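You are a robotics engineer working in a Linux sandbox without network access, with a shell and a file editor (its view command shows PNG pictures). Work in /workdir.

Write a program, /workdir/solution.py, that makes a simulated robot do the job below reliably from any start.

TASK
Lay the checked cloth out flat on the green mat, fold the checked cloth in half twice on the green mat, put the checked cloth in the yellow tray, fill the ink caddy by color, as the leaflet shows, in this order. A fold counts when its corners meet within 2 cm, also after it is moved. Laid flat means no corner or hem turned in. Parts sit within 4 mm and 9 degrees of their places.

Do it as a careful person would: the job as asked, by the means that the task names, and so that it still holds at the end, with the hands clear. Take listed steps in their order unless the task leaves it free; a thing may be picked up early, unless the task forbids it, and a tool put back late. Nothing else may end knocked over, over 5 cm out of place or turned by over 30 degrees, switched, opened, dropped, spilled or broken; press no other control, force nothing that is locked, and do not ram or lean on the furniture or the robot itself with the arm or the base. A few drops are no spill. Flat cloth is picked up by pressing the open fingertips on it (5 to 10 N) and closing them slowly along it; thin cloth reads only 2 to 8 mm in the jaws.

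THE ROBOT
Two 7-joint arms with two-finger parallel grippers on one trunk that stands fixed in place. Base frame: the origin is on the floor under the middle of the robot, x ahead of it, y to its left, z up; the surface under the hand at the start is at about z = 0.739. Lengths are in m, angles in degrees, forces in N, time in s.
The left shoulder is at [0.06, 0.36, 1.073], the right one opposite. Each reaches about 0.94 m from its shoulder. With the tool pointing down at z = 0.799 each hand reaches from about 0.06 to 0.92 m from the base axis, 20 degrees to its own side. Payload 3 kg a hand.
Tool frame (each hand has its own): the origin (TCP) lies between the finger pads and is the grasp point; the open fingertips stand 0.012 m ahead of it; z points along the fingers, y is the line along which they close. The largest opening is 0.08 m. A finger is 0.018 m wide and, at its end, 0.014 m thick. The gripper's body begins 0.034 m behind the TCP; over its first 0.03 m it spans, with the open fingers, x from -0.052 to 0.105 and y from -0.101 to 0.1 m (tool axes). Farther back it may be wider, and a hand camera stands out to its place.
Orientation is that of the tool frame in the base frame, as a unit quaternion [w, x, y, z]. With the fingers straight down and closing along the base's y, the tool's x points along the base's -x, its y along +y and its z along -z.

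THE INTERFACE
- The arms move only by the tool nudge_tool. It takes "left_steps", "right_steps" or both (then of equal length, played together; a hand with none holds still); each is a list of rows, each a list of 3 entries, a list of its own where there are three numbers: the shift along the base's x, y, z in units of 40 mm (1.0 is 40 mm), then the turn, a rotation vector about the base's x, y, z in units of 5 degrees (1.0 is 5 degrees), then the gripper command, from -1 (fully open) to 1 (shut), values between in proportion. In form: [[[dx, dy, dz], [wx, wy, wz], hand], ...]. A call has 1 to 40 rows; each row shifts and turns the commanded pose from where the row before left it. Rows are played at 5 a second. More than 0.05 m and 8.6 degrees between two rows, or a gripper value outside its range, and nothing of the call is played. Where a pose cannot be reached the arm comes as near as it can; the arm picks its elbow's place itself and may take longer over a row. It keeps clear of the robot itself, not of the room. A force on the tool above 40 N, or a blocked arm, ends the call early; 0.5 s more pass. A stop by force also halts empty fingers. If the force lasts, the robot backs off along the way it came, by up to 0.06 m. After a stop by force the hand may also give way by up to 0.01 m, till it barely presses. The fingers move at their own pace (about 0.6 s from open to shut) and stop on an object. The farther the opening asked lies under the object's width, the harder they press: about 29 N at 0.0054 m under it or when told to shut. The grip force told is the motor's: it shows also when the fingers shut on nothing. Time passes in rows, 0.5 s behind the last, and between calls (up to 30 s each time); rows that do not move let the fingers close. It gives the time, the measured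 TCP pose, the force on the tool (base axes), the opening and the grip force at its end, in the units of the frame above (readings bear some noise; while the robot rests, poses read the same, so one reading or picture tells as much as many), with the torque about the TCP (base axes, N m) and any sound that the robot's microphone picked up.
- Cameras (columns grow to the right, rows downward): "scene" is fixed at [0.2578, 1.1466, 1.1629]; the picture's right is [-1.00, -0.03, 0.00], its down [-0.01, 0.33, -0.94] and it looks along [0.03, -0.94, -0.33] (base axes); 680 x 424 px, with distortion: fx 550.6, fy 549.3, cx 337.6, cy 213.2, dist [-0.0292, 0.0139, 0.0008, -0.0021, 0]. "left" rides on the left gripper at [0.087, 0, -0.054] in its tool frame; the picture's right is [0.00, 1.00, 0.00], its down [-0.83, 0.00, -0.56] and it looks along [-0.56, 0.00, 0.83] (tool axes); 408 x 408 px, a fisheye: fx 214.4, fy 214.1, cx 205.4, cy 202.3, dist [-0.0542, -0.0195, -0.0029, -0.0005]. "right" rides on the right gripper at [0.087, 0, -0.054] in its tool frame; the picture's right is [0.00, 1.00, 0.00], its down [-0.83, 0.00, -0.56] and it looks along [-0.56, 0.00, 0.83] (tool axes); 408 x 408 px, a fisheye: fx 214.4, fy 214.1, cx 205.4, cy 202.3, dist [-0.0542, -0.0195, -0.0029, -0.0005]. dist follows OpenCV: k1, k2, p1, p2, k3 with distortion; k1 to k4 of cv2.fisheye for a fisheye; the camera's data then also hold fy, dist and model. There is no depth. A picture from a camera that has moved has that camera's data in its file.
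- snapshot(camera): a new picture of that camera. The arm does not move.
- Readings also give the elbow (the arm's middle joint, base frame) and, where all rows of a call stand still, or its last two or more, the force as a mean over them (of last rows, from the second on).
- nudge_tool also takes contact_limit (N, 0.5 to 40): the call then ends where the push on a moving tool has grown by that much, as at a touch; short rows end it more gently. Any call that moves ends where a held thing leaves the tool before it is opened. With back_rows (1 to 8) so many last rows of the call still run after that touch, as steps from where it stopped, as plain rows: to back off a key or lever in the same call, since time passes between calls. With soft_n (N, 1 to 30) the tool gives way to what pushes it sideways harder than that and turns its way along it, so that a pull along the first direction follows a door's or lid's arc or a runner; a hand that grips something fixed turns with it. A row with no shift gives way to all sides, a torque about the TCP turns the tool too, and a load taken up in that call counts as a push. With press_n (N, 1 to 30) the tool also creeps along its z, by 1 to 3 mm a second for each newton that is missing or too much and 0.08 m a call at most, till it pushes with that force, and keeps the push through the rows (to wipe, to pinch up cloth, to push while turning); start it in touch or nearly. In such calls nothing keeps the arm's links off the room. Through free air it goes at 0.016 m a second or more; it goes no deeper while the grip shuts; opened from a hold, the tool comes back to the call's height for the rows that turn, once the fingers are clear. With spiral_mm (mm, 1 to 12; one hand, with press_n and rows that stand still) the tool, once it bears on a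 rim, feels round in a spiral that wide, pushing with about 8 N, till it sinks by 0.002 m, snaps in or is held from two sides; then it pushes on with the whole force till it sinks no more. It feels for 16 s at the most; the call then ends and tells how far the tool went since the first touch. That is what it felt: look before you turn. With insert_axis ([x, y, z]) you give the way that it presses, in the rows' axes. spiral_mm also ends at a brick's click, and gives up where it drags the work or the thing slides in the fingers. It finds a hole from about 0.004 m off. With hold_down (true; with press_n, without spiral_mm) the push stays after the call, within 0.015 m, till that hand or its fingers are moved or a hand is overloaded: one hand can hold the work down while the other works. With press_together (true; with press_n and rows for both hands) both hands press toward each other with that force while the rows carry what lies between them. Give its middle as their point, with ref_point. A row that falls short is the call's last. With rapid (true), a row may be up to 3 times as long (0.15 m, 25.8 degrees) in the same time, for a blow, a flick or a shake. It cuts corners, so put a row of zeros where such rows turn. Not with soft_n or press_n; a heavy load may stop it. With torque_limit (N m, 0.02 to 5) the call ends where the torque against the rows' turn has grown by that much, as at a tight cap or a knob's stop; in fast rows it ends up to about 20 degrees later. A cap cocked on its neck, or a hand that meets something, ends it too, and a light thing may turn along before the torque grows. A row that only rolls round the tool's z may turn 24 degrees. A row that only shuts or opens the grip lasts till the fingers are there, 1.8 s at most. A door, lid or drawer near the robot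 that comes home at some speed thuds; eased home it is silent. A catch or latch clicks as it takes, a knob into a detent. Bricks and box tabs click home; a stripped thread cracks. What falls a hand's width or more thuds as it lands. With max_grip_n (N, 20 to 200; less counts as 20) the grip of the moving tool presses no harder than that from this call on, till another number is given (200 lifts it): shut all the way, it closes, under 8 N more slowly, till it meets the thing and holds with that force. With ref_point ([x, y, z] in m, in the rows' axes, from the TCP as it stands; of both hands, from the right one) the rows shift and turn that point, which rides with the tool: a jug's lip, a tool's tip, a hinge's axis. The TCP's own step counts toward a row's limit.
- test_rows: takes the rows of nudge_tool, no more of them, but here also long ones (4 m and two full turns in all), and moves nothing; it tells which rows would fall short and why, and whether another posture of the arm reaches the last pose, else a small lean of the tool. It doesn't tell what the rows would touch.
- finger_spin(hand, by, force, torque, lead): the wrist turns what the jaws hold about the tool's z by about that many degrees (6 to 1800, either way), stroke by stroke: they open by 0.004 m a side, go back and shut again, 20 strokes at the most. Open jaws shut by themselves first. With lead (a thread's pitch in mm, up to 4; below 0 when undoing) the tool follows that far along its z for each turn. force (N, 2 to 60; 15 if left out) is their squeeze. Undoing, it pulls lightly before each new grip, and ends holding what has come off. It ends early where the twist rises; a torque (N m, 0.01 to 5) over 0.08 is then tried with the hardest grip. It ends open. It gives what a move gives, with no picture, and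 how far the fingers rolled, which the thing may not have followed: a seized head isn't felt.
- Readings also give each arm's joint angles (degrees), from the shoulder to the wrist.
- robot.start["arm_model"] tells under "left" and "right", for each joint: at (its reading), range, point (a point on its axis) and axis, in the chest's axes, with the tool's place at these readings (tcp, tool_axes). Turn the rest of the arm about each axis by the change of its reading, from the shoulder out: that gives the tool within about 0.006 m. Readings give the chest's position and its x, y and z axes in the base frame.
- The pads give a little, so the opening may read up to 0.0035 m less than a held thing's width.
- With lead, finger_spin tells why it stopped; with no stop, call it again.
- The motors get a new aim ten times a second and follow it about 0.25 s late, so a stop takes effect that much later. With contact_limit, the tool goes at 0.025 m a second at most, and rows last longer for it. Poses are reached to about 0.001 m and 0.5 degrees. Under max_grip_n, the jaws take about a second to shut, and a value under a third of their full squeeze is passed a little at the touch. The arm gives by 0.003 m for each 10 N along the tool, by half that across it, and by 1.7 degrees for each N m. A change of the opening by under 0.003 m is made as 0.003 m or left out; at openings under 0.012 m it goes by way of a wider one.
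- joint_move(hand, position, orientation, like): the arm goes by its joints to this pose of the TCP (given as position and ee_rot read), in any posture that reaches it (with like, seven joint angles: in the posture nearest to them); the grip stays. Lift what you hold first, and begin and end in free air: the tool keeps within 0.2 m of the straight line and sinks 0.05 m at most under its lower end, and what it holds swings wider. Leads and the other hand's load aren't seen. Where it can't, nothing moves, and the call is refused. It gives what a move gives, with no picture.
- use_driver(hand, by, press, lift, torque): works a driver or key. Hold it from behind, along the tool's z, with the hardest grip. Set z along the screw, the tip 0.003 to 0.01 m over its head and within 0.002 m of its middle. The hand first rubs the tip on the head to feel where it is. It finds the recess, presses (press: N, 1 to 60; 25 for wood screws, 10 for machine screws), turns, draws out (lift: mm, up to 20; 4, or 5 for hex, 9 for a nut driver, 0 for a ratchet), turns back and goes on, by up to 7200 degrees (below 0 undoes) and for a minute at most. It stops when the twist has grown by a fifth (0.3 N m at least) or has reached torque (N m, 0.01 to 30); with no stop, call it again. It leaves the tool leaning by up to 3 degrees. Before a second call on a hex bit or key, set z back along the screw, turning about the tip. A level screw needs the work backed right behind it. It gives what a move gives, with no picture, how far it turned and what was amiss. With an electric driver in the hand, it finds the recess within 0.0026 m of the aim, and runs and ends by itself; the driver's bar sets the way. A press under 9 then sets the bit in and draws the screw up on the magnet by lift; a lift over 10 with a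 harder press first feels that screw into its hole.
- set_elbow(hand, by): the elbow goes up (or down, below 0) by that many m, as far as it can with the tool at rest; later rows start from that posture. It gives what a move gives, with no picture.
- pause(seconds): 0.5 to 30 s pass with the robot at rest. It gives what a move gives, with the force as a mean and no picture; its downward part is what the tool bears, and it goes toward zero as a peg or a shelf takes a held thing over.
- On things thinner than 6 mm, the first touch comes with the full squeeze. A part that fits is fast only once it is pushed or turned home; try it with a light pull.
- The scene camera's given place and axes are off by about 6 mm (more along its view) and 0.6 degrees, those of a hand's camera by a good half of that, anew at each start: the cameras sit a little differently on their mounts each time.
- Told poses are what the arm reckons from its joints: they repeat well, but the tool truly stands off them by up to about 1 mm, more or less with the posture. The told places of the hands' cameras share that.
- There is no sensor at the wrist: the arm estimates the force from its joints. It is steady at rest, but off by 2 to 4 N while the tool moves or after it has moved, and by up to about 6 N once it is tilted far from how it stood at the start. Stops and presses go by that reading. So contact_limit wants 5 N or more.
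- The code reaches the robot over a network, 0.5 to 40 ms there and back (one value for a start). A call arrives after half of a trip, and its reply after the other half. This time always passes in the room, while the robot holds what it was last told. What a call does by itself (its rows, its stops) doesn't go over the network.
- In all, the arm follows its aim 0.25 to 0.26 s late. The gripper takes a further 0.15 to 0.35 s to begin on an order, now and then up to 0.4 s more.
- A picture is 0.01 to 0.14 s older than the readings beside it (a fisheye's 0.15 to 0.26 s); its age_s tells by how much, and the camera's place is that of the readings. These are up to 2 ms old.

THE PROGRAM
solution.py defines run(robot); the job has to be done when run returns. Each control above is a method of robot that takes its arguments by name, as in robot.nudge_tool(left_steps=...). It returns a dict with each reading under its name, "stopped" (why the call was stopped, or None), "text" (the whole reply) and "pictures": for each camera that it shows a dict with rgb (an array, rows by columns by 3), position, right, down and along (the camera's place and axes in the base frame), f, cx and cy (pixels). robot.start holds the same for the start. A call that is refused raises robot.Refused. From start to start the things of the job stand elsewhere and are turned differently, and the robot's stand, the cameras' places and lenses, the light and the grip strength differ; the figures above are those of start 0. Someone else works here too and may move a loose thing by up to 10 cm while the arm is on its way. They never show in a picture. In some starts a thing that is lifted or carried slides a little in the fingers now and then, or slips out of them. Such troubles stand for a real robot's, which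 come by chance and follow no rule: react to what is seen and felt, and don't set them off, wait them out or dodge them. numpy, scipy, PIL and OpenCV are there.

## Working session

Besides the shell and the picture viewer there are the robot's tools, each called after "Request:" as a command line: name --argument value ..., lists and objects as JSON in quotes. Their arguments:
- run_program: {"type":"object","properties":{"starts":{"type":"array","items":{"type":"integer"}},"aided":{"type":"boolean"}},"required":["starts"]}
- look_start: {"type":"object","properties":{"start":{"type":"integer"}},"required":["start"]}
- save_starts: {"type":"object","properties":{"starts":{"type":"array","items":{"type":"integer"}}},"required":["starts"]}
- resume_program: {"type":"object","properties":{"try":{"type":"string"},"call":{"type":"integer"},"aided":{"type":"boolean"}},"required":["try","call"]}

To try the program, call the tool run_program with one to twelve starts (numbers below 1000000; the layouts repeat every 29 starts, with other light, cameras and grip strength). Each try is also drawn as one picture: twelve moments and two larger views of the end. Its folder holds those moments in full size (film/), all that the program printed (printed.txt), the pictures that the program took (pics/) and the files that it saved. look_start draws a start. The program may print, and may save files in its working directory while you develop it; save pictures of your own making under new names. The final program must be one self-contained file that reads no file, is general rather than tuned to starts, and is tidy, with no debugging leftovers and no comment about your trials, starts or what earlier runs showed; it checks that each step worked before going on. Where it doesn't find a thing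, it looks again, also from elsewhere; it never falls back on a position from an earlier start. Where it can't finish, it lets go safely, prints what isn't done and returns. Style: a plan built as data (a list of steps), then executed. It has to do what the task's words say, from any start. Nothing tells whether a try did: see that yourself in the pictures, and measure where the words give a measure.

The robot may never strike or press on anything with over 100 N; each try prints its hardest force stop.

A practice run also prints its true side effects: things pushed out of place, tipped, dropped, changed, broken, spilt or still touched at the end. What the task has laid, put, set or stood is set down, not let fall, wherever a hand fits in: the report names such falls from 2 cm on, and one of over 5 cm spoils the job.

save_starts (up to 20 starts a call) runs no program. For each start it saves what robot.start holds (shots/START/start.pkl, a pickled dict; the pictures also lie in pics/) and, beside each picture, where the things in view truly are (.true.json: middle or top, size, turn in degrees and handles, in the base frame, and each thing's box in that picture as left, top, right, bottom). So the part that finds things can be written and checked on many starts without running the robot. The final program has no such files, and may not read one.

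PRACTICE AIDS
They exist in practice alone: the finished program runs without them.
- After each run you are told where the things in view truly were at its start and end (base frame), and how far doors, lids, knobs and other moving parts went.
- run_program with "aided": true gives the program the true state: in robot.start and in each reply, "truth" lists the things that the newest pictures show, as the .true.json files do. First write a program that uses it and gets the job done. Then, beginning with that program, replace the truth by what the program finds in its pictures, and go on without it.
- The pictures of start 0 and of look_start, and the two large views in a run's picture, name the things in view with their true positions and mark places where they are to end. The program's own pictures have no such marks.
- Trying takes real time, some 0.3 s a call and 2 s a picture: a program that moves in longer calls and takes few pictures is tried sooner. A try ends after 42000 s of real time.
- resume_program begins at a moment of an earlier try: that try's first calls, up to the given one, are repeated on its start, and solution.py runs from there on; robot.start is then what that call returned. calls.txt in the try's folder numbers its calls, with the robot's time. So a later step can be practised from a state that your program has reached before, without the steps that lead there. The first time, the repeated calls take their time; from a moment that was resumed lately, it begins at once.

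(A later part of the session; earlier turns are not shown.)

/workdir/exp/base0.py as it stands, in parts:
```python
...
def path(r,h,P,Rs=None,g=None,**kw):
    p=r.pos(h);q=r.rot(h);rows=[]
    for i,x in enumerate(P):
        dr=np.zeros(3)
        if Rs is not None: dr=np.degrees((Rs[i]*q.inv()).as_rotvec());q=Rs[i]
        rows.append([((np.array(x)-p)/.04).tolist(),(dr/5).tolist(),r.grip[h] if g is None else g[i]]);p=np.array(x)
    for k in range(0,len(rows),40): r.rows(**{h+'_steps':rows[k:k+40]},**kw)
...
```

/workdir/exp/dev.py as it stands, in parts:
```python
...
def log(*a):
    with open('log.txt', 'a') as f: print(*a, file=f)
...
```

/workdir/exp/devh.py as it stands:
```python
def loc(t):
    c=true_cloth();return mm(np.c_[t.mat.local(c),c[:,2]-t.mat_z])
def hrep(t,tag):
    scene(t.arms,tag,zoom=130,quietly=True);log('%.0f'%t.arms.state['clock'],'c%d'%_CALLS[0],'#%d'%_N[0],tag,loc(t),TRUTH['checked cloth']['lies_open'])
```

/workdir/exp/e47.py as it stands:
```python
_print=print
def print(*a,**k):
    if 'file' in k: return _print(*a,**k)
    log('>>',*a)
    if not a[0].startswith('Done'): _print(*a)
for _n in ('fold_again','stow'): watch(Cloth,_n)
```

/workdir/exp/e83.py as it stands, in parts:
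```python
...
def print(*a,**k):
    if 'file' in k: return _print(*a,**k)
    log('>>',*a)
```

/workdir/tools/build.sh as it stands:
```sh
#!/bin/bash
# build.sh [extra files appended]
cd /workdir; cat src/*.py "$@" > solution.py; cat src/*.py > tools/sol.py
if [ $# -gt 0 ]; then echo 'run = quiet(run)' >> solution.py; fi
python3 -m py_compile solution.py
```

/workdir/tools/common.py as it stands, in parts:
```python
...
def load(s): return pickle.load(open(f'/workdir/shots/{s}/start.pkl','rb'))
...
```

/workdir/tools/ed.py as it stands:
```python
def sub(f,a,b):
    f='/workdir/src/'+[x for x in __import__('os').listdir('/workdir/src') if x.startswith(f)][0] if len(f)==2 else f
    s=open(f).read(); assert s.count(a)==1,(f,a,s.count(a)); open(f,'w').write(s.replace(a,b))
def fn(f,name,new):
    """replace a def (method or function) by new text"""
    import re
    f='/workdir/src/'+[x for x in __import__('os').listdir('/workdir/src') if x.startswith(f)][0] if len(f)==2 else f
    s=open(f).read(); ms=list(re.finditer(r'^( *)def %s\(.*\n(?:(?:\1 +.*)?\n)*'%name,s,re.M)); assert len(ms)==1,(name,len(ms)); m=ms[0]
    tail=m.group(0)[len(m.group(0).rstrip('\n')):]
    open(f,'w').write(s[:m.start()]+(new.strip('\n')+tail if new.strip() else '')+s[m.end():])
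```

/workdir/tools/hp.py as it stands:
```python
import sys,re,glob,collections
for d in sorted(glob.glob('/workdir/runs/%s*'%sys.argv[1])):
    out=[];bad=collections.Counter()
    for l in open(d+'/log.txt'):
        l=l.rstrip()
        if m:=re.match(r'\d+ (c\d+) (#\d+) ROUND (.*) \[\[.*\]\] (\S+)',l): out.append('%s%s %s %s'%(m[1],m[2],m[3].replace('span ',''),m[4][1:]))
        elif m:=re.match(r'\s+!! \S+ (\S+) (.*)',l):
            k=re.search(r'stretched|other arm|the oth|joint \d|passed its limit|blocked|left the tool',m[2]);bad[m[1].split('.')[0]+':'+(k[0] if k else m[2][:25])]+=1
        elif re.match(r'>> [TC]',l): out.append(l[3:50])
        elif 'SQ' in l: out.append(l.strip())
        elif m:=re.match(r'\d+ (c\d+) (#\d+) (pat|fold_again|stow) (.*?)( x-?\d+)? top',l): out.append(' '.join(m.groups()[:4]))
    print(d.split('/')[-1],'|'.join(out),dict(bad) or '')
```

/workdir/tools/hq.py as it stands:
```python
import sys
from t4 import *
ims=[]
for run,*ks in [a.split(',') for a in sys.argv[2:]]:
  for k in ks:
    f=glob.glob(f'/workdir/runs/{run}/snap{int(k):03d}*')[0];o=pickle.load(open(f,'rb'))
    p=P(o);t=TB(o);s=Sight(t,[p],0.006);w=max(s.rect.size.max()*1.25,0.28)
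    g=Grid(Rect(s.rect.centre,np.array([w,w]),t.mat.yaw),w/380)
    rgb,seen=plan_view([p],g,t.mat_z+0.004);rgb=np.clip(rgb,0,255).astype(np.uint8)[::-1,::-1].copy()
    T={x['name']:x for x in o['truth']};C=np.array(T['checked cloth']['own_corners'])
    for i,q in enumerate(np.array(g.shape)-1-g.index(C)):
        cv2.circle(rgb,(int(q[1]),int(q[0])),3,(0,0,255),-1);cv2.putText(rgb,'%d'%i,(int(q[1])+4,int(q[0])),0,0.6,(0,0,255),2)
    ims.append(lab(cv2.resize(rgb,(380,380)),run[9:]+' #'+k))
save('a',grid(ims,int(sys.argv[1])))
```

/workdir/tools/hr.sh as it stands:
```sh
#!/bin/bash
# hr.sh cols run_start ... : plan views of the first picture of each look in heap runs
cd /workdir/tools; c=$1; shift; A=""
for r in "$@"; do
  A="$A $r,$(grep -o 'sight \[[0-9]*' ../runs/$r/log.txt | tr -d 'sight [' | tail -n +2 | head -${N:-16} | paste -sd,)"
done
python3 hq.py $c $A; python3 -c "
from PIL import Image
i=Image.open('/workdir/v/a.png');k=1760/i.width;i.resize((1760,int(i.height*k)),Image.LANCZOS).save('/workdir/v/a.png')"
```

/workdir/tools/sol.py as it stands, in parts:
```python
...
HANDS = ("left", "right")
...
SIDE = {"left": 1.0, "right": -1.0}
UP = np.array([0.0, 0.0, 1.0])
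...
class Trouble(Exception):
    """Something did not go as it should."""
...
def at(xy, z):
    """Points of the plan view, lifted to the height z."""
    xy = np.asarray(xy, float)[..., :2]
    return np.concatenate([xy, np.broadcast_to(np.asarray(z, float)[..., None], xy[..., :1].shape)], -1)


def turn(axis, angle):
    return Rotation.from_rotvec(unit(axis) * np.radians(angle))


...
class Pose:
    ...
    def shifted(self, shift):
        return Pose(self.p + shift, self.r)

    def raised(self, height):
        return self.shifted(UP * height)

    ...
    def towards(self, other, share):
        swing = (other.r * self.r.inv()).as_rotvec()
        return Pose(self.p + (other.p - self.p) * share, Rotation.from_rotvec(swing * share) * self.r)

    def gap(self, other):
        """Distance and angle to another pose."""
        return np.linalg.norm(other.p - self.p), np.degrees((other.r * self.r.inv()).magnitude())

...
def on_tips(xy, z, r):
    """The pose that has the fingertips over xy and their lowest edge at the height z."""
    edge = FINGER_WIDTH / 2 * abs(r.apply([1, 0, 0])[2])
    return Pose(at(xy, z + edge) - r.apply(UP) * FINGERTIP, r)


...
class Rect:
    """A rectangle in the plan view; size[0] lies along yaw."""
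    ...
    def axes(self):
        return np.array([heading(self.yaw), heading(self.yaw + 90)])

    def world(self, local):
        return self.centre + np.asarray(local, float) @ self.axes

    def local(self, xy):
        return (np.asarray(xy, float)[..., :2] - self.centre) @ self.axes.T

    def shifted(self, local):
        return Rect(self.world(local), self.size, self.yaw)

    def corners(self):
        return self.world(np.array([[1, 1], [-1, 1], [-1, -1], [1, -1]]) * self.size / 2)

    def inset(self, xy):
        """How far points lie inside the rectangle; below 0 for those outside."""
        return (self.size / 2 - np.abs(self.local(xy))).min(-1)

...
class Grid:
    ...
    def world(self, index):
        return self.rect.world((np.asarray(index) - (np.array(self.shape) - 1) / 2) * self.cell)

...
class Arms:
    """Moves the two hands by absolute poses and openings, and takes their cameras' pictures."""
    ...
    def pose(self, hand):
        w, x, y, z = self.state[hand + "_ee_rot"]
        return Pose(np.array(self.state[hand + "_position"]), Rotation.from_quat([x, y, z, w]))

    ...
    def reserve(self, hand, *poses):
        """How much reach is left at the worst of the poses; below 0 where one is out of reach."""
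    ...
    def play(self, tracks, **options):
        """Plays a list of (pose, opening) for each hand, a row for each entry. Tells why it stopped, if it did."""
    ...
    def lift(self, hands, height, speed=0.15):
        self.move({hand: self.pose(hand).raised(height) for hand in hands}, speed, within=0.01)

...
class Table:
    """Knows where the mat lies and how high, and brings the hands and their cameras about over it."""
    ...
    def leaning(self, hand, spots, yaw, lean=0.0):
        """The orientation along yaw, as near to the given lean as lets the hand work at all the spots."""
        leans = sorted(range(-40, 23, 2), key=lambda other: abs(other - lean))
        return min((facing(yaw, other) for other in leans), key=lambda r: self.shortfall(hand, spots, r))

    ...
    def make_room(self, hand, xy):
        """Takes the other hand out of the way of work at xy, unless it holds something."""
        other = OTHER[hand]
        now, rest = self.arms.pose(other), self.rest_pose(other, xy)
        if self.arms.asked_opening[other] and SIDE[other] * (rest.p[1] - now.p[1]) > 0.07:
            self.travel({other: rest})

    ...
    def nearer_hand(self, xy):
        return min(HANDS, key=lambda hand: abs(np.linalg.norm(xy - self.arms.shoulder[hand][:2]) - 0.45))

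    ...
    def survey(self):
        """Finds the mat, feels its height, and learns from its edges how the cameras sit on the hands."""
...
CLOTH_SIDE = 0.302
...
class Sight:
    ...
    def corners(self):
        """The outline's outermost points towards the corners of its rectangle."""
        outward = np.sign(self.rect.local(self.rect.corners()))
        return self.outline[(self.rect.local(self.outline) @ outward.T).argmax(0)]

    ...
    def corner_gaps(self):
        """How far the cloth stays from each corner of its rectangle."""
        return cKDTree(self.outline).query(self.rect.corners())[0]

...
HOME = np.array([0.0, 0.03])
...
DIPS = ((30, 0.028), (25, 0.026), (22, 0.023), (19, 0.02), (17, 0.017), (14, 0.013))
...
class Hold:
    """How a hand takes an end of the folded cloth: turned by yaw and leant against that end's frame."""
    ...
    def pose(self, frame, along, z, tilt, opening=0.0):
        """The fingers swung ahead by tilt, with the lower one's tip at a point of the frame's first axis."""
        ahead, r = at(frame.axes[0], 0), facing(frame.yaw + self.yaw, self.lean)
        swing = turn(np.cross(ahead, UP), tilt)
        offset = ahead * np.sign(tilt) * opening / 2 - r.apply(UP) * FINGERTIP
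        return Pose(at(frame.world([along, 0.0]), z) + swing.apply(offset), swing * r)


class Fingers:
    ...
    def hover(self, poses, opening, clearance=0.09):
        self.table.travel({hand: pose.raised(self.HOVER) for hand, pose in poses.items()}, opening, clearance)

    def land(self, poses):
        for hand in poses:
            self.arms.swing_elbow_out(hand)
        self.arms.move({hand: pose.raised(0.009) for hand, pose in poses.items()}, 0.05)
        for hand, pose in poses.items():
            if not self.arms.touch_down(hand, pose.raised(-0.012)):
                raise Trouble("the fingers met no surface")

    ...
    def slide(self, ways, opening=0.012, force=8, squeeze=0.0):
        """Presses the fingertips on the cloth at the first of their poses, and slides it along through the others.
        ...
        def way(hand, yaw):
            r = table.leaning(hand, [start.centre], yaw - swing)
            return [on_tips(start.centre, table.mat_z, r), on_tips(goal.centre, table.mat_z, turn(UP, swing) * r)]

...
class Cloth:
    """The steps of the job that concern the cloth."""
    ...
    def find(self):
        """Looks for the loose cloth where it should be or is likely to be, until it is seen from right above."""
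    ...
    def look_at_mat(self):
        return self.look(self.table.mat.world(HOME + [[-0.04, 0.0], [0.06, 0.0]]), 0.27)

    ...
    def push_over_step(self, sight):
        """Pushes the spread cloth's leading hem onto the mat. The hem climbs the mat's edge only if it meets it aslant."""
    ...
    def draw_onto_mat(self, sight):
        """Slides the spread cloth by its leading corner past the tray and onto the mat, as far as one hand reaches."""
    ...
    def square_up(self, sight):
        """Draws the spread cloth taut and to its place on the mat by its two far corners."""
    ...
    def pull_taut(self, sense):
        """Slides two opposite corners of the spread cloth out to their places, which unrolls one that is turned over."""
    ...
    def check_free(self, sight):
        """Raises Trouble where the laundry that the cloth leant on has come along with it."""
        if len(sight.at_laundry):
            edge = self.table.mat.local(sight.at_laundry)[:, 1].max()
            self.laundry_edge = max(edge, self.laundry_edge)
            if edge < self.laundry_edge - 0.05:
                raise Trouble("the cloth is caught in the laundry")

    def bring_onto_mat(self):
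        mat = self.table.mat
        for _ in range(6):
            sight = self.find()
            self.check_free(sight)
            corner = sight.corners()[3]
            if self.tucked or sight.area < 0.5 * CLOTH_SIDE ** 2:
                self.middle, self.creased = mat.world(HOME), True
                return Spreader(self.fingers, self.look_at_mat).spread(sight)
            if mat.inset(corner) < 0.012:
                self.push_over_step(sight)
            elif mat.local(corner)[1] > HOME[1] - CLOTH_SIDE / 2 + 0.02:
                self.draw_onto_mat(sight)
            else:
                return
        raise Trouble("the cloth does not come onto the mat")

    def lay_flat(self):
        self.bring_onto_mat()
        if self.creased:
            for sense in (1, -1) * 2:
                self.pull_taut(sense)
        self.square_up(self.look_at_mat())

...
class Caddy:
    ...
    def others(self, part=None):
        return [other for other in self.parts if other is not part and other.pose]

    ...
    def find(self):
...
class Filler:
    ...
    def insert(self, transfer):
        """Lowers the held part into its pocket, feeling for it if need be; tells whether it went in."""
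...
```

View /workdir/v/a.png

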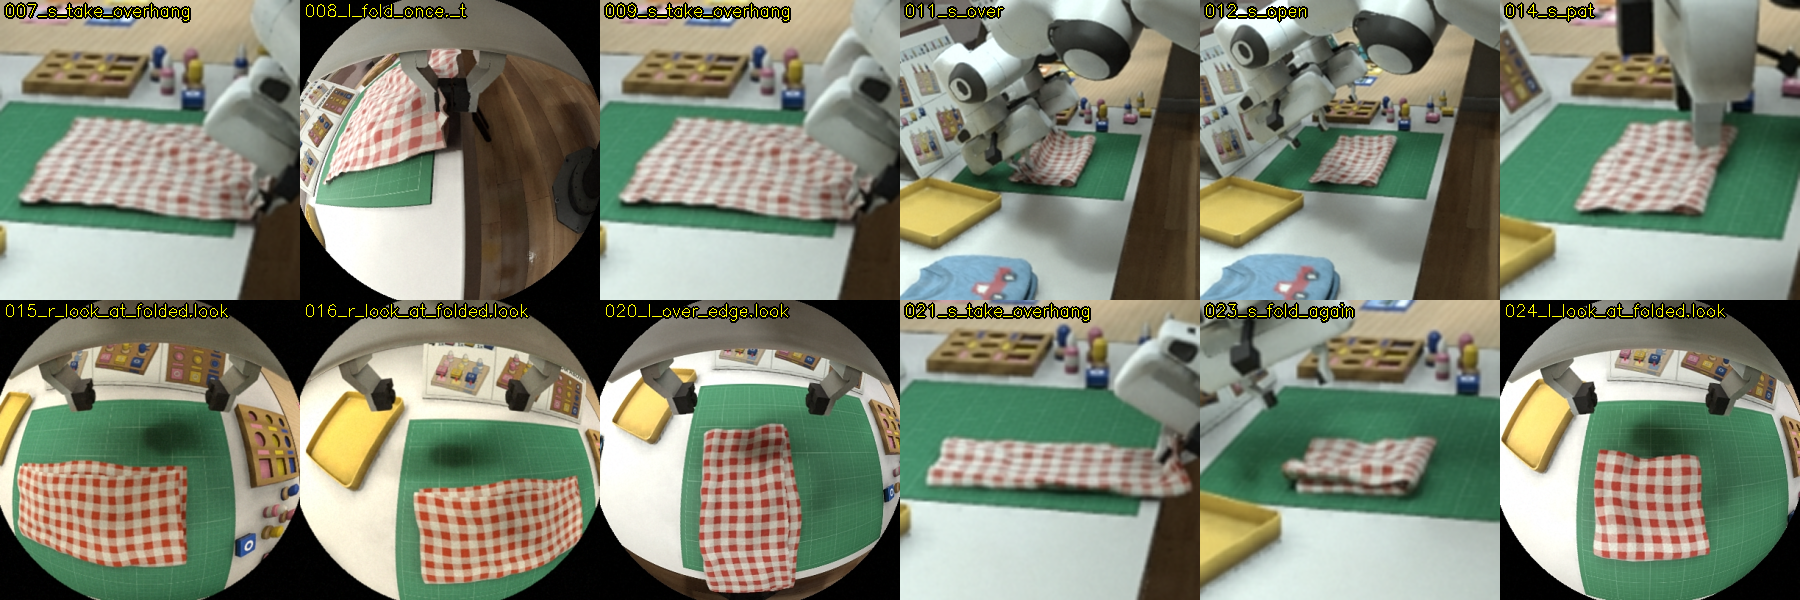

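```bash
cd /workdir/tools && cat > rf.py <<'E'
import glob,pickle
from sol import *
class R: start={'chest position':[0,0,1.073]}
a=Arms(R);L={}
for f in glob.glob('/workdir/exp/cal_*.pkl'):
    c,s,y,z,_=pickle.load(open(f,'rb'));L[int(f.split('_')[-1][:-4])%29]=(Rect(c,s,y),z)
for k in sorted(L):
    m,z=L[k];out='%2d %.2f %5.2f %3.0f'%(k,*m.centre,m.yaw)
    for h in HANDS:
        end=m.shifted([-0.2245,0.03+0.12*SIDE[h]]);out+=' |'
        for lean in (0,-15,12):
            H=Hold(h,-90*SIDE[h],lean)
            ts=[t for t,d in DIPS if a.reserve(h,*[H.pose(end,0,z+q,t,0.08) for q in (-d-0.005,0.1)])>0.01]
            gs=[t for t in (-34,-26,-18,-10,-2,6) if a.reserve(h,H.pose(end,0.32,z+0.025,t,0.06))>0.01]
            out+=' %3s %3s;'%(ts[0] if ts else '-',gs[0] if gs else '-')
        out+=' d%.2f'%np.linalg.norm(end.centre-a.shoulder[h][:2])
    print(out)
E
python3 rf.py
```

```text
 0 0.43  0.11  -1 |   - -34;   - -34;   - -34; d0.18 |  30 -34;  30 -34;  30 -34; d0.41
 1 0.49  0.15   2 |   - -34;   - -34;   - -34; d0.21 |  30 -34;  30 -26;  30 -34; d0.47
 2 0.65  0.00   6 |  30 -26;  30 -18;  30 -34; d0.42 |  30 -10;  30 -10;  30 -18; d0.46
 3 0.69 -0.09  -7 |  30  -2;  30   -;  30  -2; d0.51 |  30 -18;  30 -10;  30 -18; d0.45
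 4 0.61 -0.04   7 |  30 -34;  30 -26;  30 -34; d0.42 |  30 -26;  30 -18;  30 -26; d0.40
 5 0.45 -0.01  -6 |   - -34;   - -34;   - -34; d0.27 |   - -34;  30 -34;   - -34; d0.32
 6 0.51 -0.07  -1 |  19 -34;  30 -34;   - -34; d0.36 |   - -34;  14 -34;   - -34; d0.31
 7 0.72 -0.02  -4 |  30  -2;  30   -;  30  -2; d0.49 |  30  -2;  30   -;  30 -10; d0.50
 8 0.49  0.04   2 |   - -34;   - -34;   - -34; d0.27 |  30 -34;  30 -34;  14 -34; d0.37
 9 0.58  0.13   0 |   - -34;   - -34;   - -34; d0.31 |  30 -18;  30 -10;  30 -26; d0.50
10 0.50  0.15   4 |   - -34;   - -34;   - -34; d0.22 |  30 -34;  30 -18;  30 -34; d0.46
11 0.56  0.06  -1 |   - -34;  14 -34;   - -34; d0.31 |  30 -34;  30 -26;  30 -34; d0.43
12 0.54  0.10  -2 |   - -34;   - -34;   - -34; d0.28 |  30 -34;  30 -26;  30 -34; d0.46
13 0.60  0.01  -6 |  25 -26;  30 -26;  22 -26; d0.38 |  30 -34;  30 -26;  30 -34; d0.44
14 0.56  0.05   7 |   - -34;  19 -34;   - -34; d0.32 |  30 -26;  30 -26;  30 -34; d0.41
15 0.69 -0.10   4 |  30 -10;  30  -2;  30 -10; d0.51 |  30 -10;  30 -10;  30 -18; d0.44
16 0.64  0.02  -1 |  30 -26;  30 -18;  30 -26; d0.40 |  30 -18;  30 -10;  30 -26; d0.46
17 0.55  0.17   1 |   - -34;   - -34;   - -34; d0.27 |  30 -18;  30 -10;  30 -26; d0.51
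18 0.49 -0.02  -4 |   - -34;  14 -34;   - -34; d0.30 |   - -34;  30 -34;   - -34; d0.33
19 0.49  0.06  -2 |   - -34;   - -34;   - -34; d0.25 |  30 -34;  30 -34;  22 -34; d0.39
20 0.47 -0.46   3 |  30   -;  30   -;  30  -2; d0.70 |   - -34;   - -34;   - -34; d0.28
21 0.69 -0.04   6 |  30 -10;  30 -10;  30 -18; d0.48 |  30 -10;  30  -2;  30 -10; d0.47
22 0.64 -0.01  -4 |  30 -18;  30 -18;  30 -26; d0.42 |  30 -26;  30 -18;  30 -26; d0.45
23 0.66  0.00  -4 |  30 -18;  30 -10;  30 -18; d0.43 |  30 -18;  30 -10;  30 -18; d0.47
24 0.58  0.16  -1 |   - -34;   - -34;   - -34; d0.30 |  30 -18;  30  -2;  30 -26; d0.52
25 0.54  0.12  -4 |   - -34;   - -34;   - -34; d0.28 |  30 -34;  30 -26;  30 -34; d0.47
26 0.55  0.12   6 |   - -34;   - -34;   - -34; d0.27 |  30 -26;  30 -18;  30 -26; d0.45
27 0.50  0.00   4 |   - -34;  19 -34;   - -34; d0.31 |  14 -34;  30 -34;   - -34; d0.34
28 0.68 -0.00   1 |  30 -18;  30 -10;  30 -18; d0.45 |  30 -10;  30  -2;  30 -10; d0.48
```

```bash
cd /workdir && cat > exp/e87.py <<'E'
def comb(self):
    table, mat, sight = self.table, self.table.mat, self.look_at_mat()
    home, brink = mat.world([HOME, [table.edge + 0.03, HOME[1]]])
    hand = table.nearer_hand(brink)
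    r = table.leaning(hand, [home, brink], mat.yaw)
    table.make_room(hand, home)
    self.fingers.slide({hand: [on_tips(sight.middle, table.mat_z, turn(UP, sight.rect.yaw - mat.yaw - 90 * SIDE[hand]) * r),
                               *[on_tips(xy, table.mat_z, r) for xy in (home, brink, home)]]}, 0.07, 6)
    hrep(table,'comb')
Cloth.comb=comb
def run(robot):
    a=Arms(robot);t=Table(a);t.survey();c=Cloth(t);c.creased=True
    for k in range(4): c.comb()
    for s in (1,-1): c.pull_taut(s);hrep(t,'pt')
    c.look_at_mat()
E
tools/build.sh exp/dev.py exp/devh.py exp/devc.py exp/e47.py exp/e87.py; sed -i 's/ | tail -n +2//' tools/hr.sh
```

```text
(no output)
```

Request:
resume_program --try "162_start44" --call 98 --aided true

```text
start 44: the program ran to its end; ended at 397 s after 100 calls; force stops 0; side effects: none; picture: runs/166_start44/film.png
truly, at the start (base frame, m): checked cloth middle [0.547, 0.201, 0.765], its own corners [[0.527, 0.331, 0.75], [0.519, 0.13, 0.749], [0.642, 0.207, 0.747], [0.578, 0.262, 0.747]], 26% lying open; green mat top [0.688, -0.1, 0.749], turned -86.0 degrees; yellow tray top [0.824, 0.239, 0.751], turned -95.0 degrees; pink ink cube middle [0.557, -0.442, 0.757], turned 174.0 degrees; pink dauber middle [0.677, -0.501, 0.773], turned -111.0 degrees; pink ink refill middle [0.663, -0.362, 0.777], turned -86.0 degrees; yellow ink cube middle [0.575, -0.513, 0.757], turned -66.0 degrees; yellow dauber middle [0.609, -0.378, 0.773], turned -64.0 degrees; yellow ink refill middle [0.675, -0.407, 0.777], turned -60.0 degrees; blue ink cube middle [0.546, -0.364, 0.757], turned -92.0 degrees; blue dauber middle [0.627, -0.434, 0.773], turned -62.0 degrees; blue ink refill middle [0.638, -0.322, 0.777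], turned -125.0 degrees; yellow tray middle [0.824, 0.239, 0.761], turned -95.0 degrees; folded blue baby t-shirt middle [0.645, 0.493, 0.775]; folded blue baby t-shirt middle [0.64, 0.486, 0.756]; oak ink caddy middle [0.806, -0.418, 0.758], turned -86.0 degrees
truly, at the end (base frame, m): checked cloth middle [0.687, -0.072, 0.75], its own corners [[0.824, 0.091, 0.749], [0.531, 0.069, 0.751], [0.553, -0.225, 0.757], [0.849, -0.206, 0.749]], 98% lying open; green mat top [0.688, -0.1, 0.749], turned -86.0 degrees; yellow tray top [0.823, 0.241, 0.751], turned -96.0 degrees; pink ink cube middle [0.557, -0.442, 0.757], turned 174.0 degrees; pink dauber middle [0.677, -0.501, 0.773], turned -111.0 degrees; pink ink refill middle [0.663, -0.362, 0.777], turned -86.0 degrees; yellow ink cube middle [0.575, -0.513, 0.757], turned -66.0 degrees; yellow dauber middle [0.609, -0.378, 0.773], turned -64.0 degrees; yellow ink refill middle [0.675, -0.407, 0.777], turned -60.0 degrees; blue ink cube middle [0.546, -0.364, 0.757], turned -92.0 degrees; blue dauber middle [0.627, -0.434, 0.773], turned -62.0 degrees; blue ink refill middle [0.638, -0.322, 0.777], turned -125.0 degrees; ink caddy leaflet middle [1.036, -0.1, 0.879], turned -99.0 degrees; yellow tray middle [0.823, 0.241, 0.761], turned -96.0 degrees; folded blue baby t-shirt middle [0.645, 0.493, 0.775]; folded blue baby t-shirt middle [0.64, 0.486, 0.756]
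```

```bash
cd /workdir && grep -v " slide " runs/166_start44/log.txt | cut -c1-140; tools/hr.sh 7 166_start44
```

```text
   sight [1, 2] at [-32,41] size [257,235] yaw -0.6 area 0.66 gaps [10,7,5,28]
268 c16 #4 comb [[110,-103,1],[58,183,10],[-174,136,1],[-187,-83,1]] 0.76
   sight [5, 6] at [-47,28] size [276,247] yaw -0.3 area 0.76 gaps [28,7,10,10]
294 c31 #8 comb [[-153,-110,1],[98,-89,4],[48,177,1],[-143,143,1]] 0.66
   sight [9, 10] at [-24,34] size [224,270] yaw 4.0 area 0.67 gaps [5,17,7,2]
321 c46 #12 comb [[-168,134,1],[-117,-148,4],[136,-39,1],[46,168,1]] 0.73
   sight [13, 14] at [-20,19] size [270,246] yaw 14.4 area 0.72 gaps [25,15,4,6]
348 c61 #16 comb [[90,193,1],[-159,164,4],[-173,-109,15],[110,-105,1]] 0.86
   sight [17, 18] at [-36,22] size [284,276] yaw 0.8 area 0.87 gaps [3,18,2,1]
366 c76 #20 pt [[145,194,1],[-143,176,4],[-150,-117,9],[137,-95,1]] 0.92
   sight [21, 22] at [-7,32] size [294,287] yaw 0.4 area 0.93 gaps [13,10,1,8]
388 c93 #24 pt [[146,184,1],[-148,179,3],[-143,-116,9],[153,-114,1]] 0.98
   sight [25, 26] at [0,26] size [296,296] yaw 0.3 area 0.98 gaps [3,1,3,0]
```

View /workdir/v/a.png

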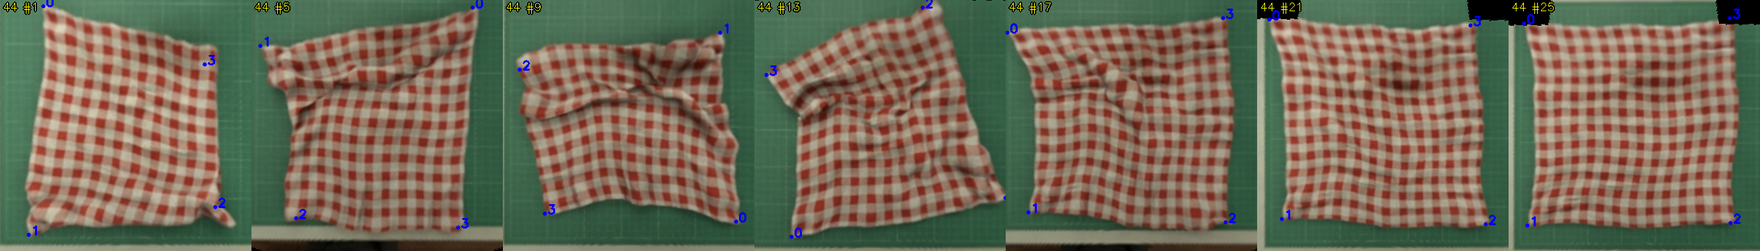

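```bash
cd /workdir && cat > exp/e87.py <<'E'
def comb(self):
    table, mat, sight = self.table, self.table.mat, self.find()
    home, brink = mat.world([HOME + [0.03, 0], [table.edge + 0.025, HOME[1]]])
    hand = min(HANDS, key=lambda h: abs(np.linalg.norm(home - self.arms.shoulder[h][:2]) - 0.55))
    r = table.leaning(hand, [home, brink], mat.yaw)
    table.make_room(hand, min(home, sight.middle, key=lambda xy: SIDE[hand] * xy[1]))
    spot = sight.middle - sight.rect.axes[1] * SIDE[hand] * 0.03
    self.fingers.slide({hand: [on_tips(spot, table.mat_z + 0.004, table.leaning(hand, [spot], sight.rect.yaw - 90 * SIDE[hand])),
                               *[on_tips(xy, table.mat_z + 0.004, r) for xy in (home, brink, home)]]}, 0.06, 6)
    self.middle = home - 0.04 * mat.axes[0]
    hrep(table,'ROUND comb')
Cloth.comb=comb
def run(robot):
    a=Arms(robot);t=Table(a);t.survey();c=Cloth(t);c.creased=True
    for k in range(7): c.comb()
    c.look_at_mat()
E
tools/build.sh exp/dev.py exp/devh.py exp/devc.py exp/e47.py exp/e87.py
```

```text
(no output)
```

Request:
run_program --starts '[4,15,20]' --aided true

```text
start 4: the program ran to its end; ended at 241 s after 126 calls; force stops 0; side effects: none; picture: runs/167_start4/film.png
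truly, at the start (base frame, m): checked cloth middle [0.459, 0.283, 0.761], its own corners [[0.43, 0.4, 0.743], [0.415, 0.201, 0.745], [0.528, 0.315, 0.743], [0.445, 0.331, 0.752]], 25% lying open; green mat top [0.61, -0.038, 0.744], turned -83.0 degrees; yellow tray top [0.729, 0.317, 0.746], turned -102.0 degrees; pink ink cube middle [0.5, -0.355, 0.753], turned -6.0 degrees; pink dauber middle [0.592, -0.385, 0.768], turned -74.0 degrees; pink ink refill middle [0.61, -0.32, 0.772], turned -174.0 degrees; yellow ink cube middle [0.474, -0.425, 0.753], turned 15.0 degrees; yellow dauber middle [0.569, -0.329, 0.768], turned -80.0 degrees; yellow ink refill middle [0.499, -0.478, 0.772], turned 162.0 degrees; blue ink cube middle [0.558, -0.269, 0.753], turned 104.0 degrees; blue dauber middle [0.641, -0.384, 0.768], turned 95.0 degrees; blue ink refill middle [0.518, -0.402, 0.772], turned 6.0 degrees; oak ink caddy middle [0.744, -0.349, 0.753], turned -83.0 degrees; yellow tray middle [0.729, 0.317, 0.756], turned -102.0 degrees; folded blue baby t-shirt middle [0.537, 0.552, 0.771]; folded blue baby t-shirt middle [0.532, 0.546, 0.752]
truly, at the end (base frame, m): checked cloth middle [0.596, -0.012, 0.748], its own corners [[0.459, -0.178, 0.75], [0.754, -0.139, 0.746], [0.713, 0.153, 0.748], [0.437, 0.1, 0.76]], 94% lying open; green mat top [0.61, -0.038, 0.744], turned -83.0 degrees; yellow tray top [0.729, 0.317, 0.746], turned -102.0 degrees; pink ink cube middle [0.5, -0.355, 0.753], turned -6.0 degrees; pink ink refill middle [0.61, -0.32, 0.772], turned -174.0 degrees; yellow ink cube middle [0.474, -0.425, 0.753], turned 15.0 degrees; yellow dauber middle [0.569, -0.329, 0.768], turned -80.0 degrees; yellow ink refill middle [0.499, -0.478, 0.772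], turned 162.0 degrees; blue ink cube middle [0.558, -0.269, 0.753], turned 104.0 degrees; blue dauber middle [0.641, -0.384, 0.768], turned 95.0 degrees; blue ink refill middle [0.518, -0.402, 0.772], turned 6.0 degrees; ink caddy leaflet middle [0.929, -0.032, 0.875], turned -89.0 degrees; folded blue baby t-shirt middle [0.537, 0.552, 0.771]; folded blue baby t-shirt middle [0.532, 0.546, 0.752]; yellow tray middle [0.729, 0.317, 0.756], turned -102.0 degrees; oak ink caddy middle [0.744, -0.349, 0.753], turned -83.0 degrees

start 15: the program ran to its end; ended at 248 s after 127 calls; force stops 0; side effects: none; picture: runs/167_start15/film.png
truly, at the start (base frame, m): checked cloth middle [0.547, 0.201, 0.765], its own corners [[0.527, 0.331, 0.75], [0.519, 0.13, 0.749], [0.642, 0.208, 0.747], [0.578, 0.262, 0.747]], 26% lying open; green mat top [0.688, -0.1, 0.749], turned -86.0 degrees; yellow tray top [0.824, 0.239, 0.751], turned -95.0 degrees; pink ink cube middle [0.557, -0.442, 0.757], turned 174.0 degrees; pink dauber middle [0.677, -0.5, 0.773], turned -111.0 degrees; pink ink refill middle [0.663, -0.362, 0.777], turned -86.0 degrees; yellow ink cube middle [0.575, -0.513, 0.757], turned -66.0 degrees; yellow dauber middle [0.609, -0.378, 0.773], turned -64.0 degrees; yellow ink refill middle [0.675, -0.407, 0.777], turned -60.0 degrees; blue ink cube middle [0.546, -0.364, 0.757], turned -92.0 degrees; blue dauber middle [0.627, -0.434, 0.773], turned -62.0 degrees; blue ink refill middle [0.638, -0.322, 0.777], turned -125.0 degrees; yellow tray middle [0.824, 0.239, 0.761], turned -95.0 degrees
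truly, at the end (base frame, m): checked cloth middle [0.68, -0.054, 0.752], its own corners [[0.554, -0.228, 0.754], [0.848, -0.168, 0.75], [0.781, 0.114, 0.759], [0.509, 0.043, 0.751]], 95% lying open; green mat top [0.688, -0.1, 0.749], turned -86.0 degrees; yellow tray top [0.824, 0.239, 0.751], turned -95.0 degrees; pink ink cube middle [0.557, -0.442, 0.757], turned 174.0 degrees; pink dauber middle [0.677, -0.5, 0.773], turned -111.0 degrees; pink ink refill middle [0.663, -0.362, 0.777], turned -86.0 degrees; yellow ink cube middle [0.575, -0.513, 0.757], turned -66.0 degrees; yellow dauber middle [0.609, -0.378, 0.773], turned -64.0 degrees; yellow ink refill middle [0.675, -0.407, 0.777], turned -60.0 degrees; blue ink cube middle [0.546, -0.364, 0.757], turned -92.0 degrees; blue dauber middle [0.627, -0.434, 0.773], turned -62.0 degrees; blue ink refill middle [0.638, -0.322, 0.777], turned -125.0 degrees; ink caddy leaflet middle [1.036, -0.1, 0.879], turned -99.0 degrees; yellow tray middle [0.824, 0.239, 0.761], turned -95.0 degrees; folded blue baby t-shirt middle [0.645, 0.493, 0.775]; folded blue baby t-shirt middle [0.64, 0.486, 0.756]

start 20: the program ran to its end; ended at 183 s after 110 calls; force stops 4, the hardest at 78 N; side effects: ink cloth on the floor; picture: runs/167_start20/film.png
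truly, at the start (base frame, m): checked cloth middle [0.365, -0.148, 0.772], its own corners [[0.359, -0.089, 0.749], [0.354, -0.134, 0.746], [0.391, -0.185, 0.747], [0.411, -0.096, 0.746]], 22% lying open; green mat top [0.472, -0.456, 0.747], turned -86.0 degrees; yellow tray top [0.594, -0.098, 0.749], turned -84.0 degrees; pink ink cube middle [0.314, -0.757, 0.756], turned 128.0 degrees; pink dauber middle [0.401, -0.723, 0.771], turned -113.0 degrees; pink ink refill middle [0.326, -0.813, 0.775], turned 95.0 degrees; yellow ink cube middle [0.376, -0.866, 0.756], turned -80.0 degrees; yellow dauber middle [0.467, -0.869, 0.771], turned 129.0 degrees; yellow ink refill middle [0.474, -0.804, 0.775], turned 166.0 degrees; blue ink cube middle [0.314, -0.697, 0.756], turned 89.0 degrees; blue dauber middle [0.461, -0.751, 0.771], turned -101.0 degrees; blue ink refill middle [0.33, -0.9, 0.775], turned 113.0 degrees; folded blue baby t-shirt middle [0.429, 0.137, 0.774]; folded blue baby t-shirt middle [0.424, 0.13, 0.755]; oak ink caddy middle [0.589, -0.774, 0.756], turned -86.0 degrees; ink caddy leaflet middle [0.809, -0.489, 0.878], turned -95.0 degrees
truly, at the end (base frame, m): green mat top [0.472, -0.456, 0.747], turned -86.0 degrees; yellow tray top [0.594, -0.098, 0.749], turned -84.0 degrees; ink caddy leaflet middle [0.809, -0.489, 0.878], turned -95.0 degrees; folded blue baby t-shirt middle [0.429, 0.137, 0.774]; folded blue baby t-shirt middle [0.424, 0.13, 0.755]; oak ink caddy middle [0.589, -0.774, 0.756], turned -86.0 degrees
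CRASH Trouble('the cloth is not to be seen') [('_w', 2301), ('run', 2418), ('comb', 2405), ('find', 1127)]
```

```bash
cd /workdir && python3 tools/hp.py 167; N=10 tools/hr.sh 10 167_start4 167_start15 167_start20
```

```text
167_start15 c44#14 comb .47|c57#17 comb .85|c70#20 comb .9|c83#23 comb .97|c96#26 comb .97|c109#29 comb .95|c122#32 comb .95 
167_start20 c42#14 comb .25|c62#18 comb .3|c78#22 comb .4|c96#26 comb .29|CRASH Trouble('the cloth is not to be seen') [( {'comb:passed its limit': 4, 'travel:blocked': 3}
167_start4 c43#14 comb .36|c56#17 comb .46|c69#20 comb .51|c82#23 comb .96|c95#26 comb .97|c108#29 comb .95|c121#32 comb .94 Traceback (most recent call last):
  File "/workdir/tools/hq.py", line 10, in <module>
    T={x['name']:x for x in o['truth']};C=np.array(T['checked cloth']['own_corners'])
                                                   ~^^^^^^^^^^^^^^^^^
KeyError: 'checked cloth'
```

View /workdir/v/a.png

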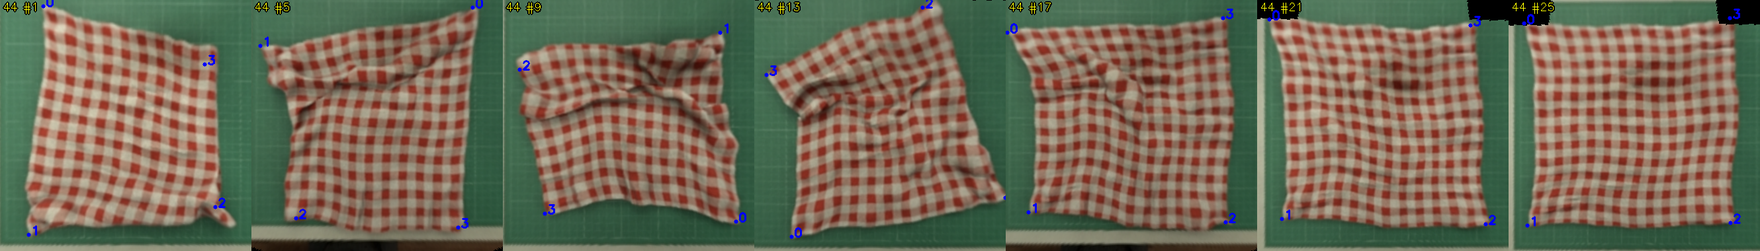

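```bash
cd /workdir && grep -E "press_n" runs/167_start20/moves.txt | sed -E 's/array//g' | cut -c1-260; grep ROUND runs/167_start20/log.txt; N=5 tools/hr.sh 8 167_start4 167_start15 167_start20; cat runs/167_start20/log.txt | grep -c sight
```

```text
62.1 80 run.comb._w.slide {'press_n': 6} ('right', 28, ([ 0.5057, -0.4238,  0.7668]), ([ 0.5063, -0.425 ,  0.7649]), '0.4', 0.0597, 0.0, [1.4, 0.5, 8.1], [-62.1, 50.1, 54.4, 122.7, -50.1, 66.8, 23.6]) []
66.4 93 run.comb._w.slide {'press_n': 6} ('right', 19, ([ 0.2967, -0.4387,  0.7649]), ([ 0.2988, -0.4395,  0.767 ]), '0.5', 0.0601, 0.0, [0.8, -1.4, -0.5], [-86.6, 28.0, 58.9, 159.5, -53.8, 46.6, 21.8]) []
68.0 99 run.comb._w.slide {'press_n': 6} ('right', 19, ([ 0.5057, -0.4238,  0.767 ]), ([ 0.3185, -0.4372,  0.7646]), '0.6', 0.0601, 0.2, [1.0, -0.9, 3.4], [-82.2, 30.0, 57.1, 156.3, -53.9, 48.2, 23.4]) ['stopped in row 6 (right hand): the force on the tool pas
95.9 163 run.comb._w.slide {'press_n': 6} ('right', 32, ([ 0.5057, -0.4238,  0.7663]), ([ 0.5055, -0.4262,  0.765 ]), '0.2', 0.0601, 0.3, [-3.0, 0.0, 15.5], [-33.3, 33.2, 25.1, 125.2, -23.8, 53.3, 6.3]) []
100.2 179 run.comb._w.slide {'press_n': 6} ('right', 19, ([ 0.2967, -0.4387,  0.765 ]), ([ 0.3007, -0.4392,  0.7698]), '0.2', 0.0601, 0.1, [0.1, -0.5, 0.5], [-40.4, 12.0, 21.5, 162.6, -26.7, 33.4, 3.4]) []
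102.0 184 run.comb._w.slide {'press_n': 6} ('right', 19, ([ 0.5057, -0.4238,  0.7698]), ([ 0.3335, -0.4362,  0.7654]), '0.6', 0.0601, 0.1, [2.1, -0.6, 0.1], [-39.1, 15.7, 22.1, 157.2, -25.3, 35.6, 3.3]) ['stopped in row 7 (right hand): the force on the tool pa
125.5 230 run.comb._w.slide {'press_n': 6} ('right', 32, ([ 0.5057, -0.4238,  0.7652]), ([ 0.5053, -0.4254,  0.7643]), '0.5', 0.0597, 0.1, [-2.1, 2.5, 14.6], [29.4, 36.2, -34.3, 125.7, 20.1, 51.7, -24.4]) []
129.8 243 run.comb._w.slide {'press_n': 6} ('right', 19, ([ 0.2967, -0.4387,  0.7643]), ([ 0.2984, -0.4393,  0.7652]), '0.4', 0.0601, 0.3, [2.2, 0.0, 5.6], [35.0, 17.0, -41.9, 163.5, 12.5, 30.0, -24.8]) []
131.4 249 run.comb._w.slide {'press_n': 6} ('right', 19, ([ 0.5057, -0.4238,  0.7652]), ([ 0.32  , -0.4361,  0.7659]), '1.0', 0.0601, 0.1, [1.0, -1.4, 0.9], [35.3, 18.7, -41.0, 160.0, 12.9, 32.5, -22.7]) ['stopped in row 6 (right hand): the force on the tool p
159.4 287 run.comb._w.slide {'press_n': 6} ('right', 37, ([ 0.5057, -0.4238,  0.7642]), ([ 0.5015, -0.4252,  0.7621]), '0.5', 0.0604, 0.5, [-12.6, 1.8, 12.0], [63.8, 76.5, -70.7, 121.0, 65.3, 82.0, -52.2]) []
163.7 294 run.comb._w.slide {'press_n': 6} ('right', 19, ([ 0.2967, -0.4387,  0.7621]), ([ 0.3032, -0.4383,  0.7652]), '0.7', 0.0601, 0.0, [0.8, -1.0, -0.6], [82.3, 65.4, -68.6, 156.7, 72.8, 68.0, -64.2]) []
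165.4 295 run.comb._w.slide {'press_n': 6} ('right', 19, ([ 0.5057, -0.4238,  0.7652]), ([ 0.3115, -0.4381,  0.7622]), '1.2', 0.0601, 0.1, [-0.7, -0.7, 3.5], [80.2, 65.6, -67.9, 154.4, 70.5, 68.5, -62.6]) ['stopped in row 6 (right hand): the force on the tool 
69 c42 #14 ROUND comb [[-115,117,2],[-175,133,5],[-165,134,2],[-112,14,2]] 0.25
103 c62 #18 ROUND comb [[-87,-5,4],[-105,68,3],[-83,33,2],[-226,13,-111]] 0.3
132 c78 #22 ROUND comb [[-223,77,-136],[-164,20,3],[-191,4,1],[-135,254,0]] 0.4
166 c96 #26 ROUND comb [[-267,248,-738],[-179,89,-734],[-185,-93,-740],[-292,91,-740]] 0.29
8
```

View /workdir/v/a.png

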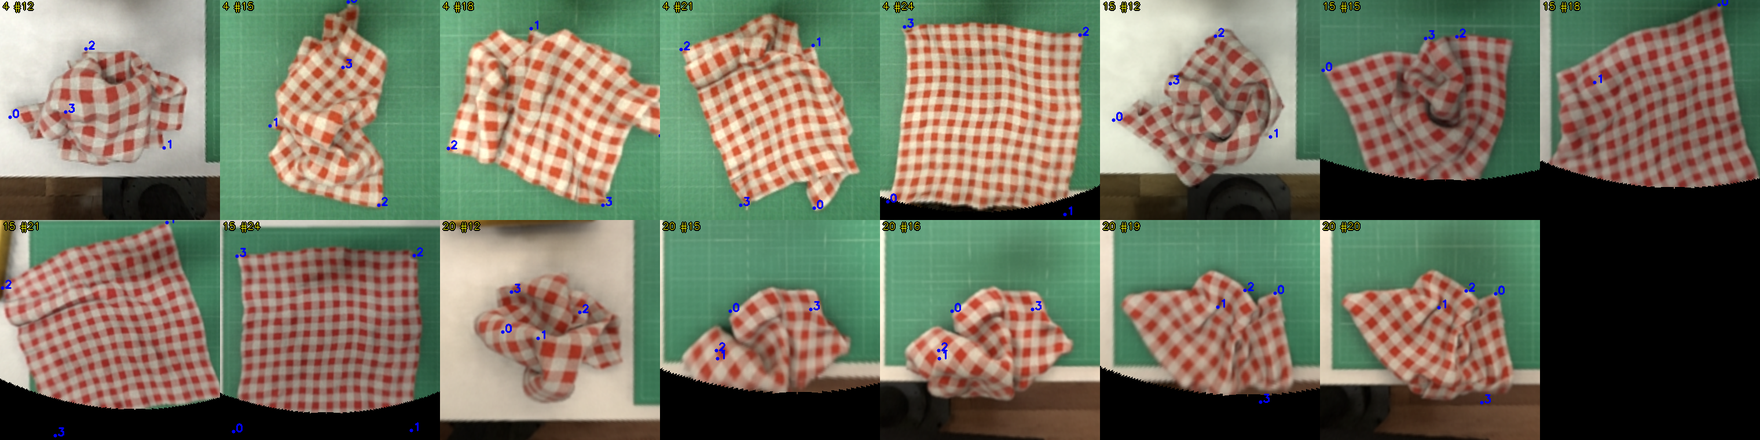

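```bash
cd /workdir && cp -r src src_bak_1110 && rm src/63_heap.py && python3 - <<'E'
import sys
sys.path.insert(0,'tools')
from ed import *
fn('60','slide','''    def drag(self, legs, opening, force, stride=0.012):
        """Takes the pressing fingers from one pose to another, at the height they are at. Tells why they stopped, if they did."""
        distance, angle = np.max([start.gap(goal) for start, goal in legs.values()], 0)
        shares = np.r_[0, np.linspace(0, 1, int(max(distance / stride, angle / 3, 3)) + 1)]
        return self.arms.play({hand: [(start.towards(goal, share).raised(self.arms.pose(hand).p[2] - start.p[2]), opening)
                                      for share in shares] for hand, (start, goal) in legs.items()}, press_n=force)

    def slide(self, ways, opening=0.012, force=8, squeeze=0.0):
        """Presses the fingertips on the cloth at the first of their poses, and slides it along through the others.

        A squeeze raises a low wave between the fingers.
        """
        starts = {hand: way[0] for hand, way in ways.items()}
        self.hover(starts, opening)
        self.land(starts)
        for leg in range(max(map(len, ways.values())) - 1):
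            if self.drag({hand: way[leg:leg + 2] for hand, way in ways.items()}, opening - squeeze, force):
                break
        self.arms.lift(ways, self.HOVER)

    def comb(self, frame):
        """Turns crumpled cloth a quarter round and slides it half over the table's edge and back.

        The edge turns out what is tucked under on that side. The fingers stay on the cloth until it is back.
        """
        table, arms, mat = self.table, self.arms, self.table.mat
        start = frame.world([0.0, 0.03])
        home, brink = mat.world([HOME + [0.04, 0.0], [table.edge + 0.03, HOME[1]]])
        hand = min(HANDS, key=lambda hand: abs(np.linalg.norm(home - arms.shoulder[hand][:2]) - 0.6))
        yaw, lean = (180, 0) if hand == "left" else (0, 0)
        lean = np.interp(np.linalg.norm(brink - arms.shoulder[hand][:2]), (0.25, 0.38), (22 * SIDE[hand], 0))
        r = table.leaning(hand, [home, brink], mat.yaw + yaw, lean)
        grip = {hand: on_tips(start, table.mat_z + 0.004, table.leaning(hand, [start], frame.yaw + yaw + 90))}
        table.make_room(hand, min(home, start, key=lambda xy: SIDE[hand] * xy[1]))
        self.hover(grip, 0.06)
        self.land(grip)
        for goal in (home, brink, home):
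            for _ in range(8):
                now = arms.pose(hand)
                if not self.drag({hand: (on_tips(now.tip, table.mat_z, now.r), on_tips(goal, table.mat_z, r))}, 0.06, 6, 0.008):
                    break
        arms.lift([hand], 0.05)
''')
fn('66','bring_onto_mat','''    def open_out(self, sight):
        for _ in range(8):
            self.fingers.comb(replace(sight.rect, centre=sight.middle))
            self.middle, self.creased = self.table.mat.world(HOME), True
            sight = self.look_at_mat()
            if sight.area > 0.88 * CLOTH_SIDE ** 2 and sight.corner_gaps().max() < 0.025:
                break
        if sight.area < 0.65 * CLOTH_SIDE ** 2:
            raise Trouble("the cloth does not open out")
        for sense in (1, -1):
            self.pull_taut(sense)

    def bring_onto_mat(self):
        mat = self.table.mat
        for _ in range(6):
            sight = self.find()
            self.check_free(sight)
            corner = sight.corners()[3]
            if self.tucked or sight.area < 0.5 * CLOTH_SIDE ** 2:
                return self.open_out(sight)
            if mat.inset(corner) < 0.012:
                self.push_over_step(sight)
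            elif mat.local(corner)[1] > HOME[1] - CLOTH_SIDE / 2 + 0.02:
                self.draw_onto_mat(sight)
            else:
                return
        raise Trouble("the cloth does not come onto the mat")
''')
fn('66','lay_flat','''    def lay_flat(self):
        self.bring_onto_mat()
        self.square_up(self.look_at_mat())
''')
E
cat > exp/e88.py <<'E'
_mp2=make_plan
def make_plan(r):
    p=_mp2(r);p=p[:5]+p[-1:]
    for s in p[2:]: s.attempts=1
    p[1].attempts=2
    act=p[2].act
    def once(): p[1].attempts=0;act()
    p[2].act=once
    return p
def hooked(cls,n):
    f=getattr(cls,n)
    def _w(self,*a): f(self,*a);hrep(self.table,'ROUND '+n[:4])
    setattr(cls,n,_w)
hooked(Cloth,'pull_taut');hooked(Fingers,'comb');hooked(Cloth,'square_up')
def print(*a,**k):
    if 'file' in k: return _print(*a,**k)
    log('>>',*a)
E
tools/build.sh exp/dev.py exp/devh.py exp/devc.py exp/e47.py exp/e88.py
```

```text
(no output)
```

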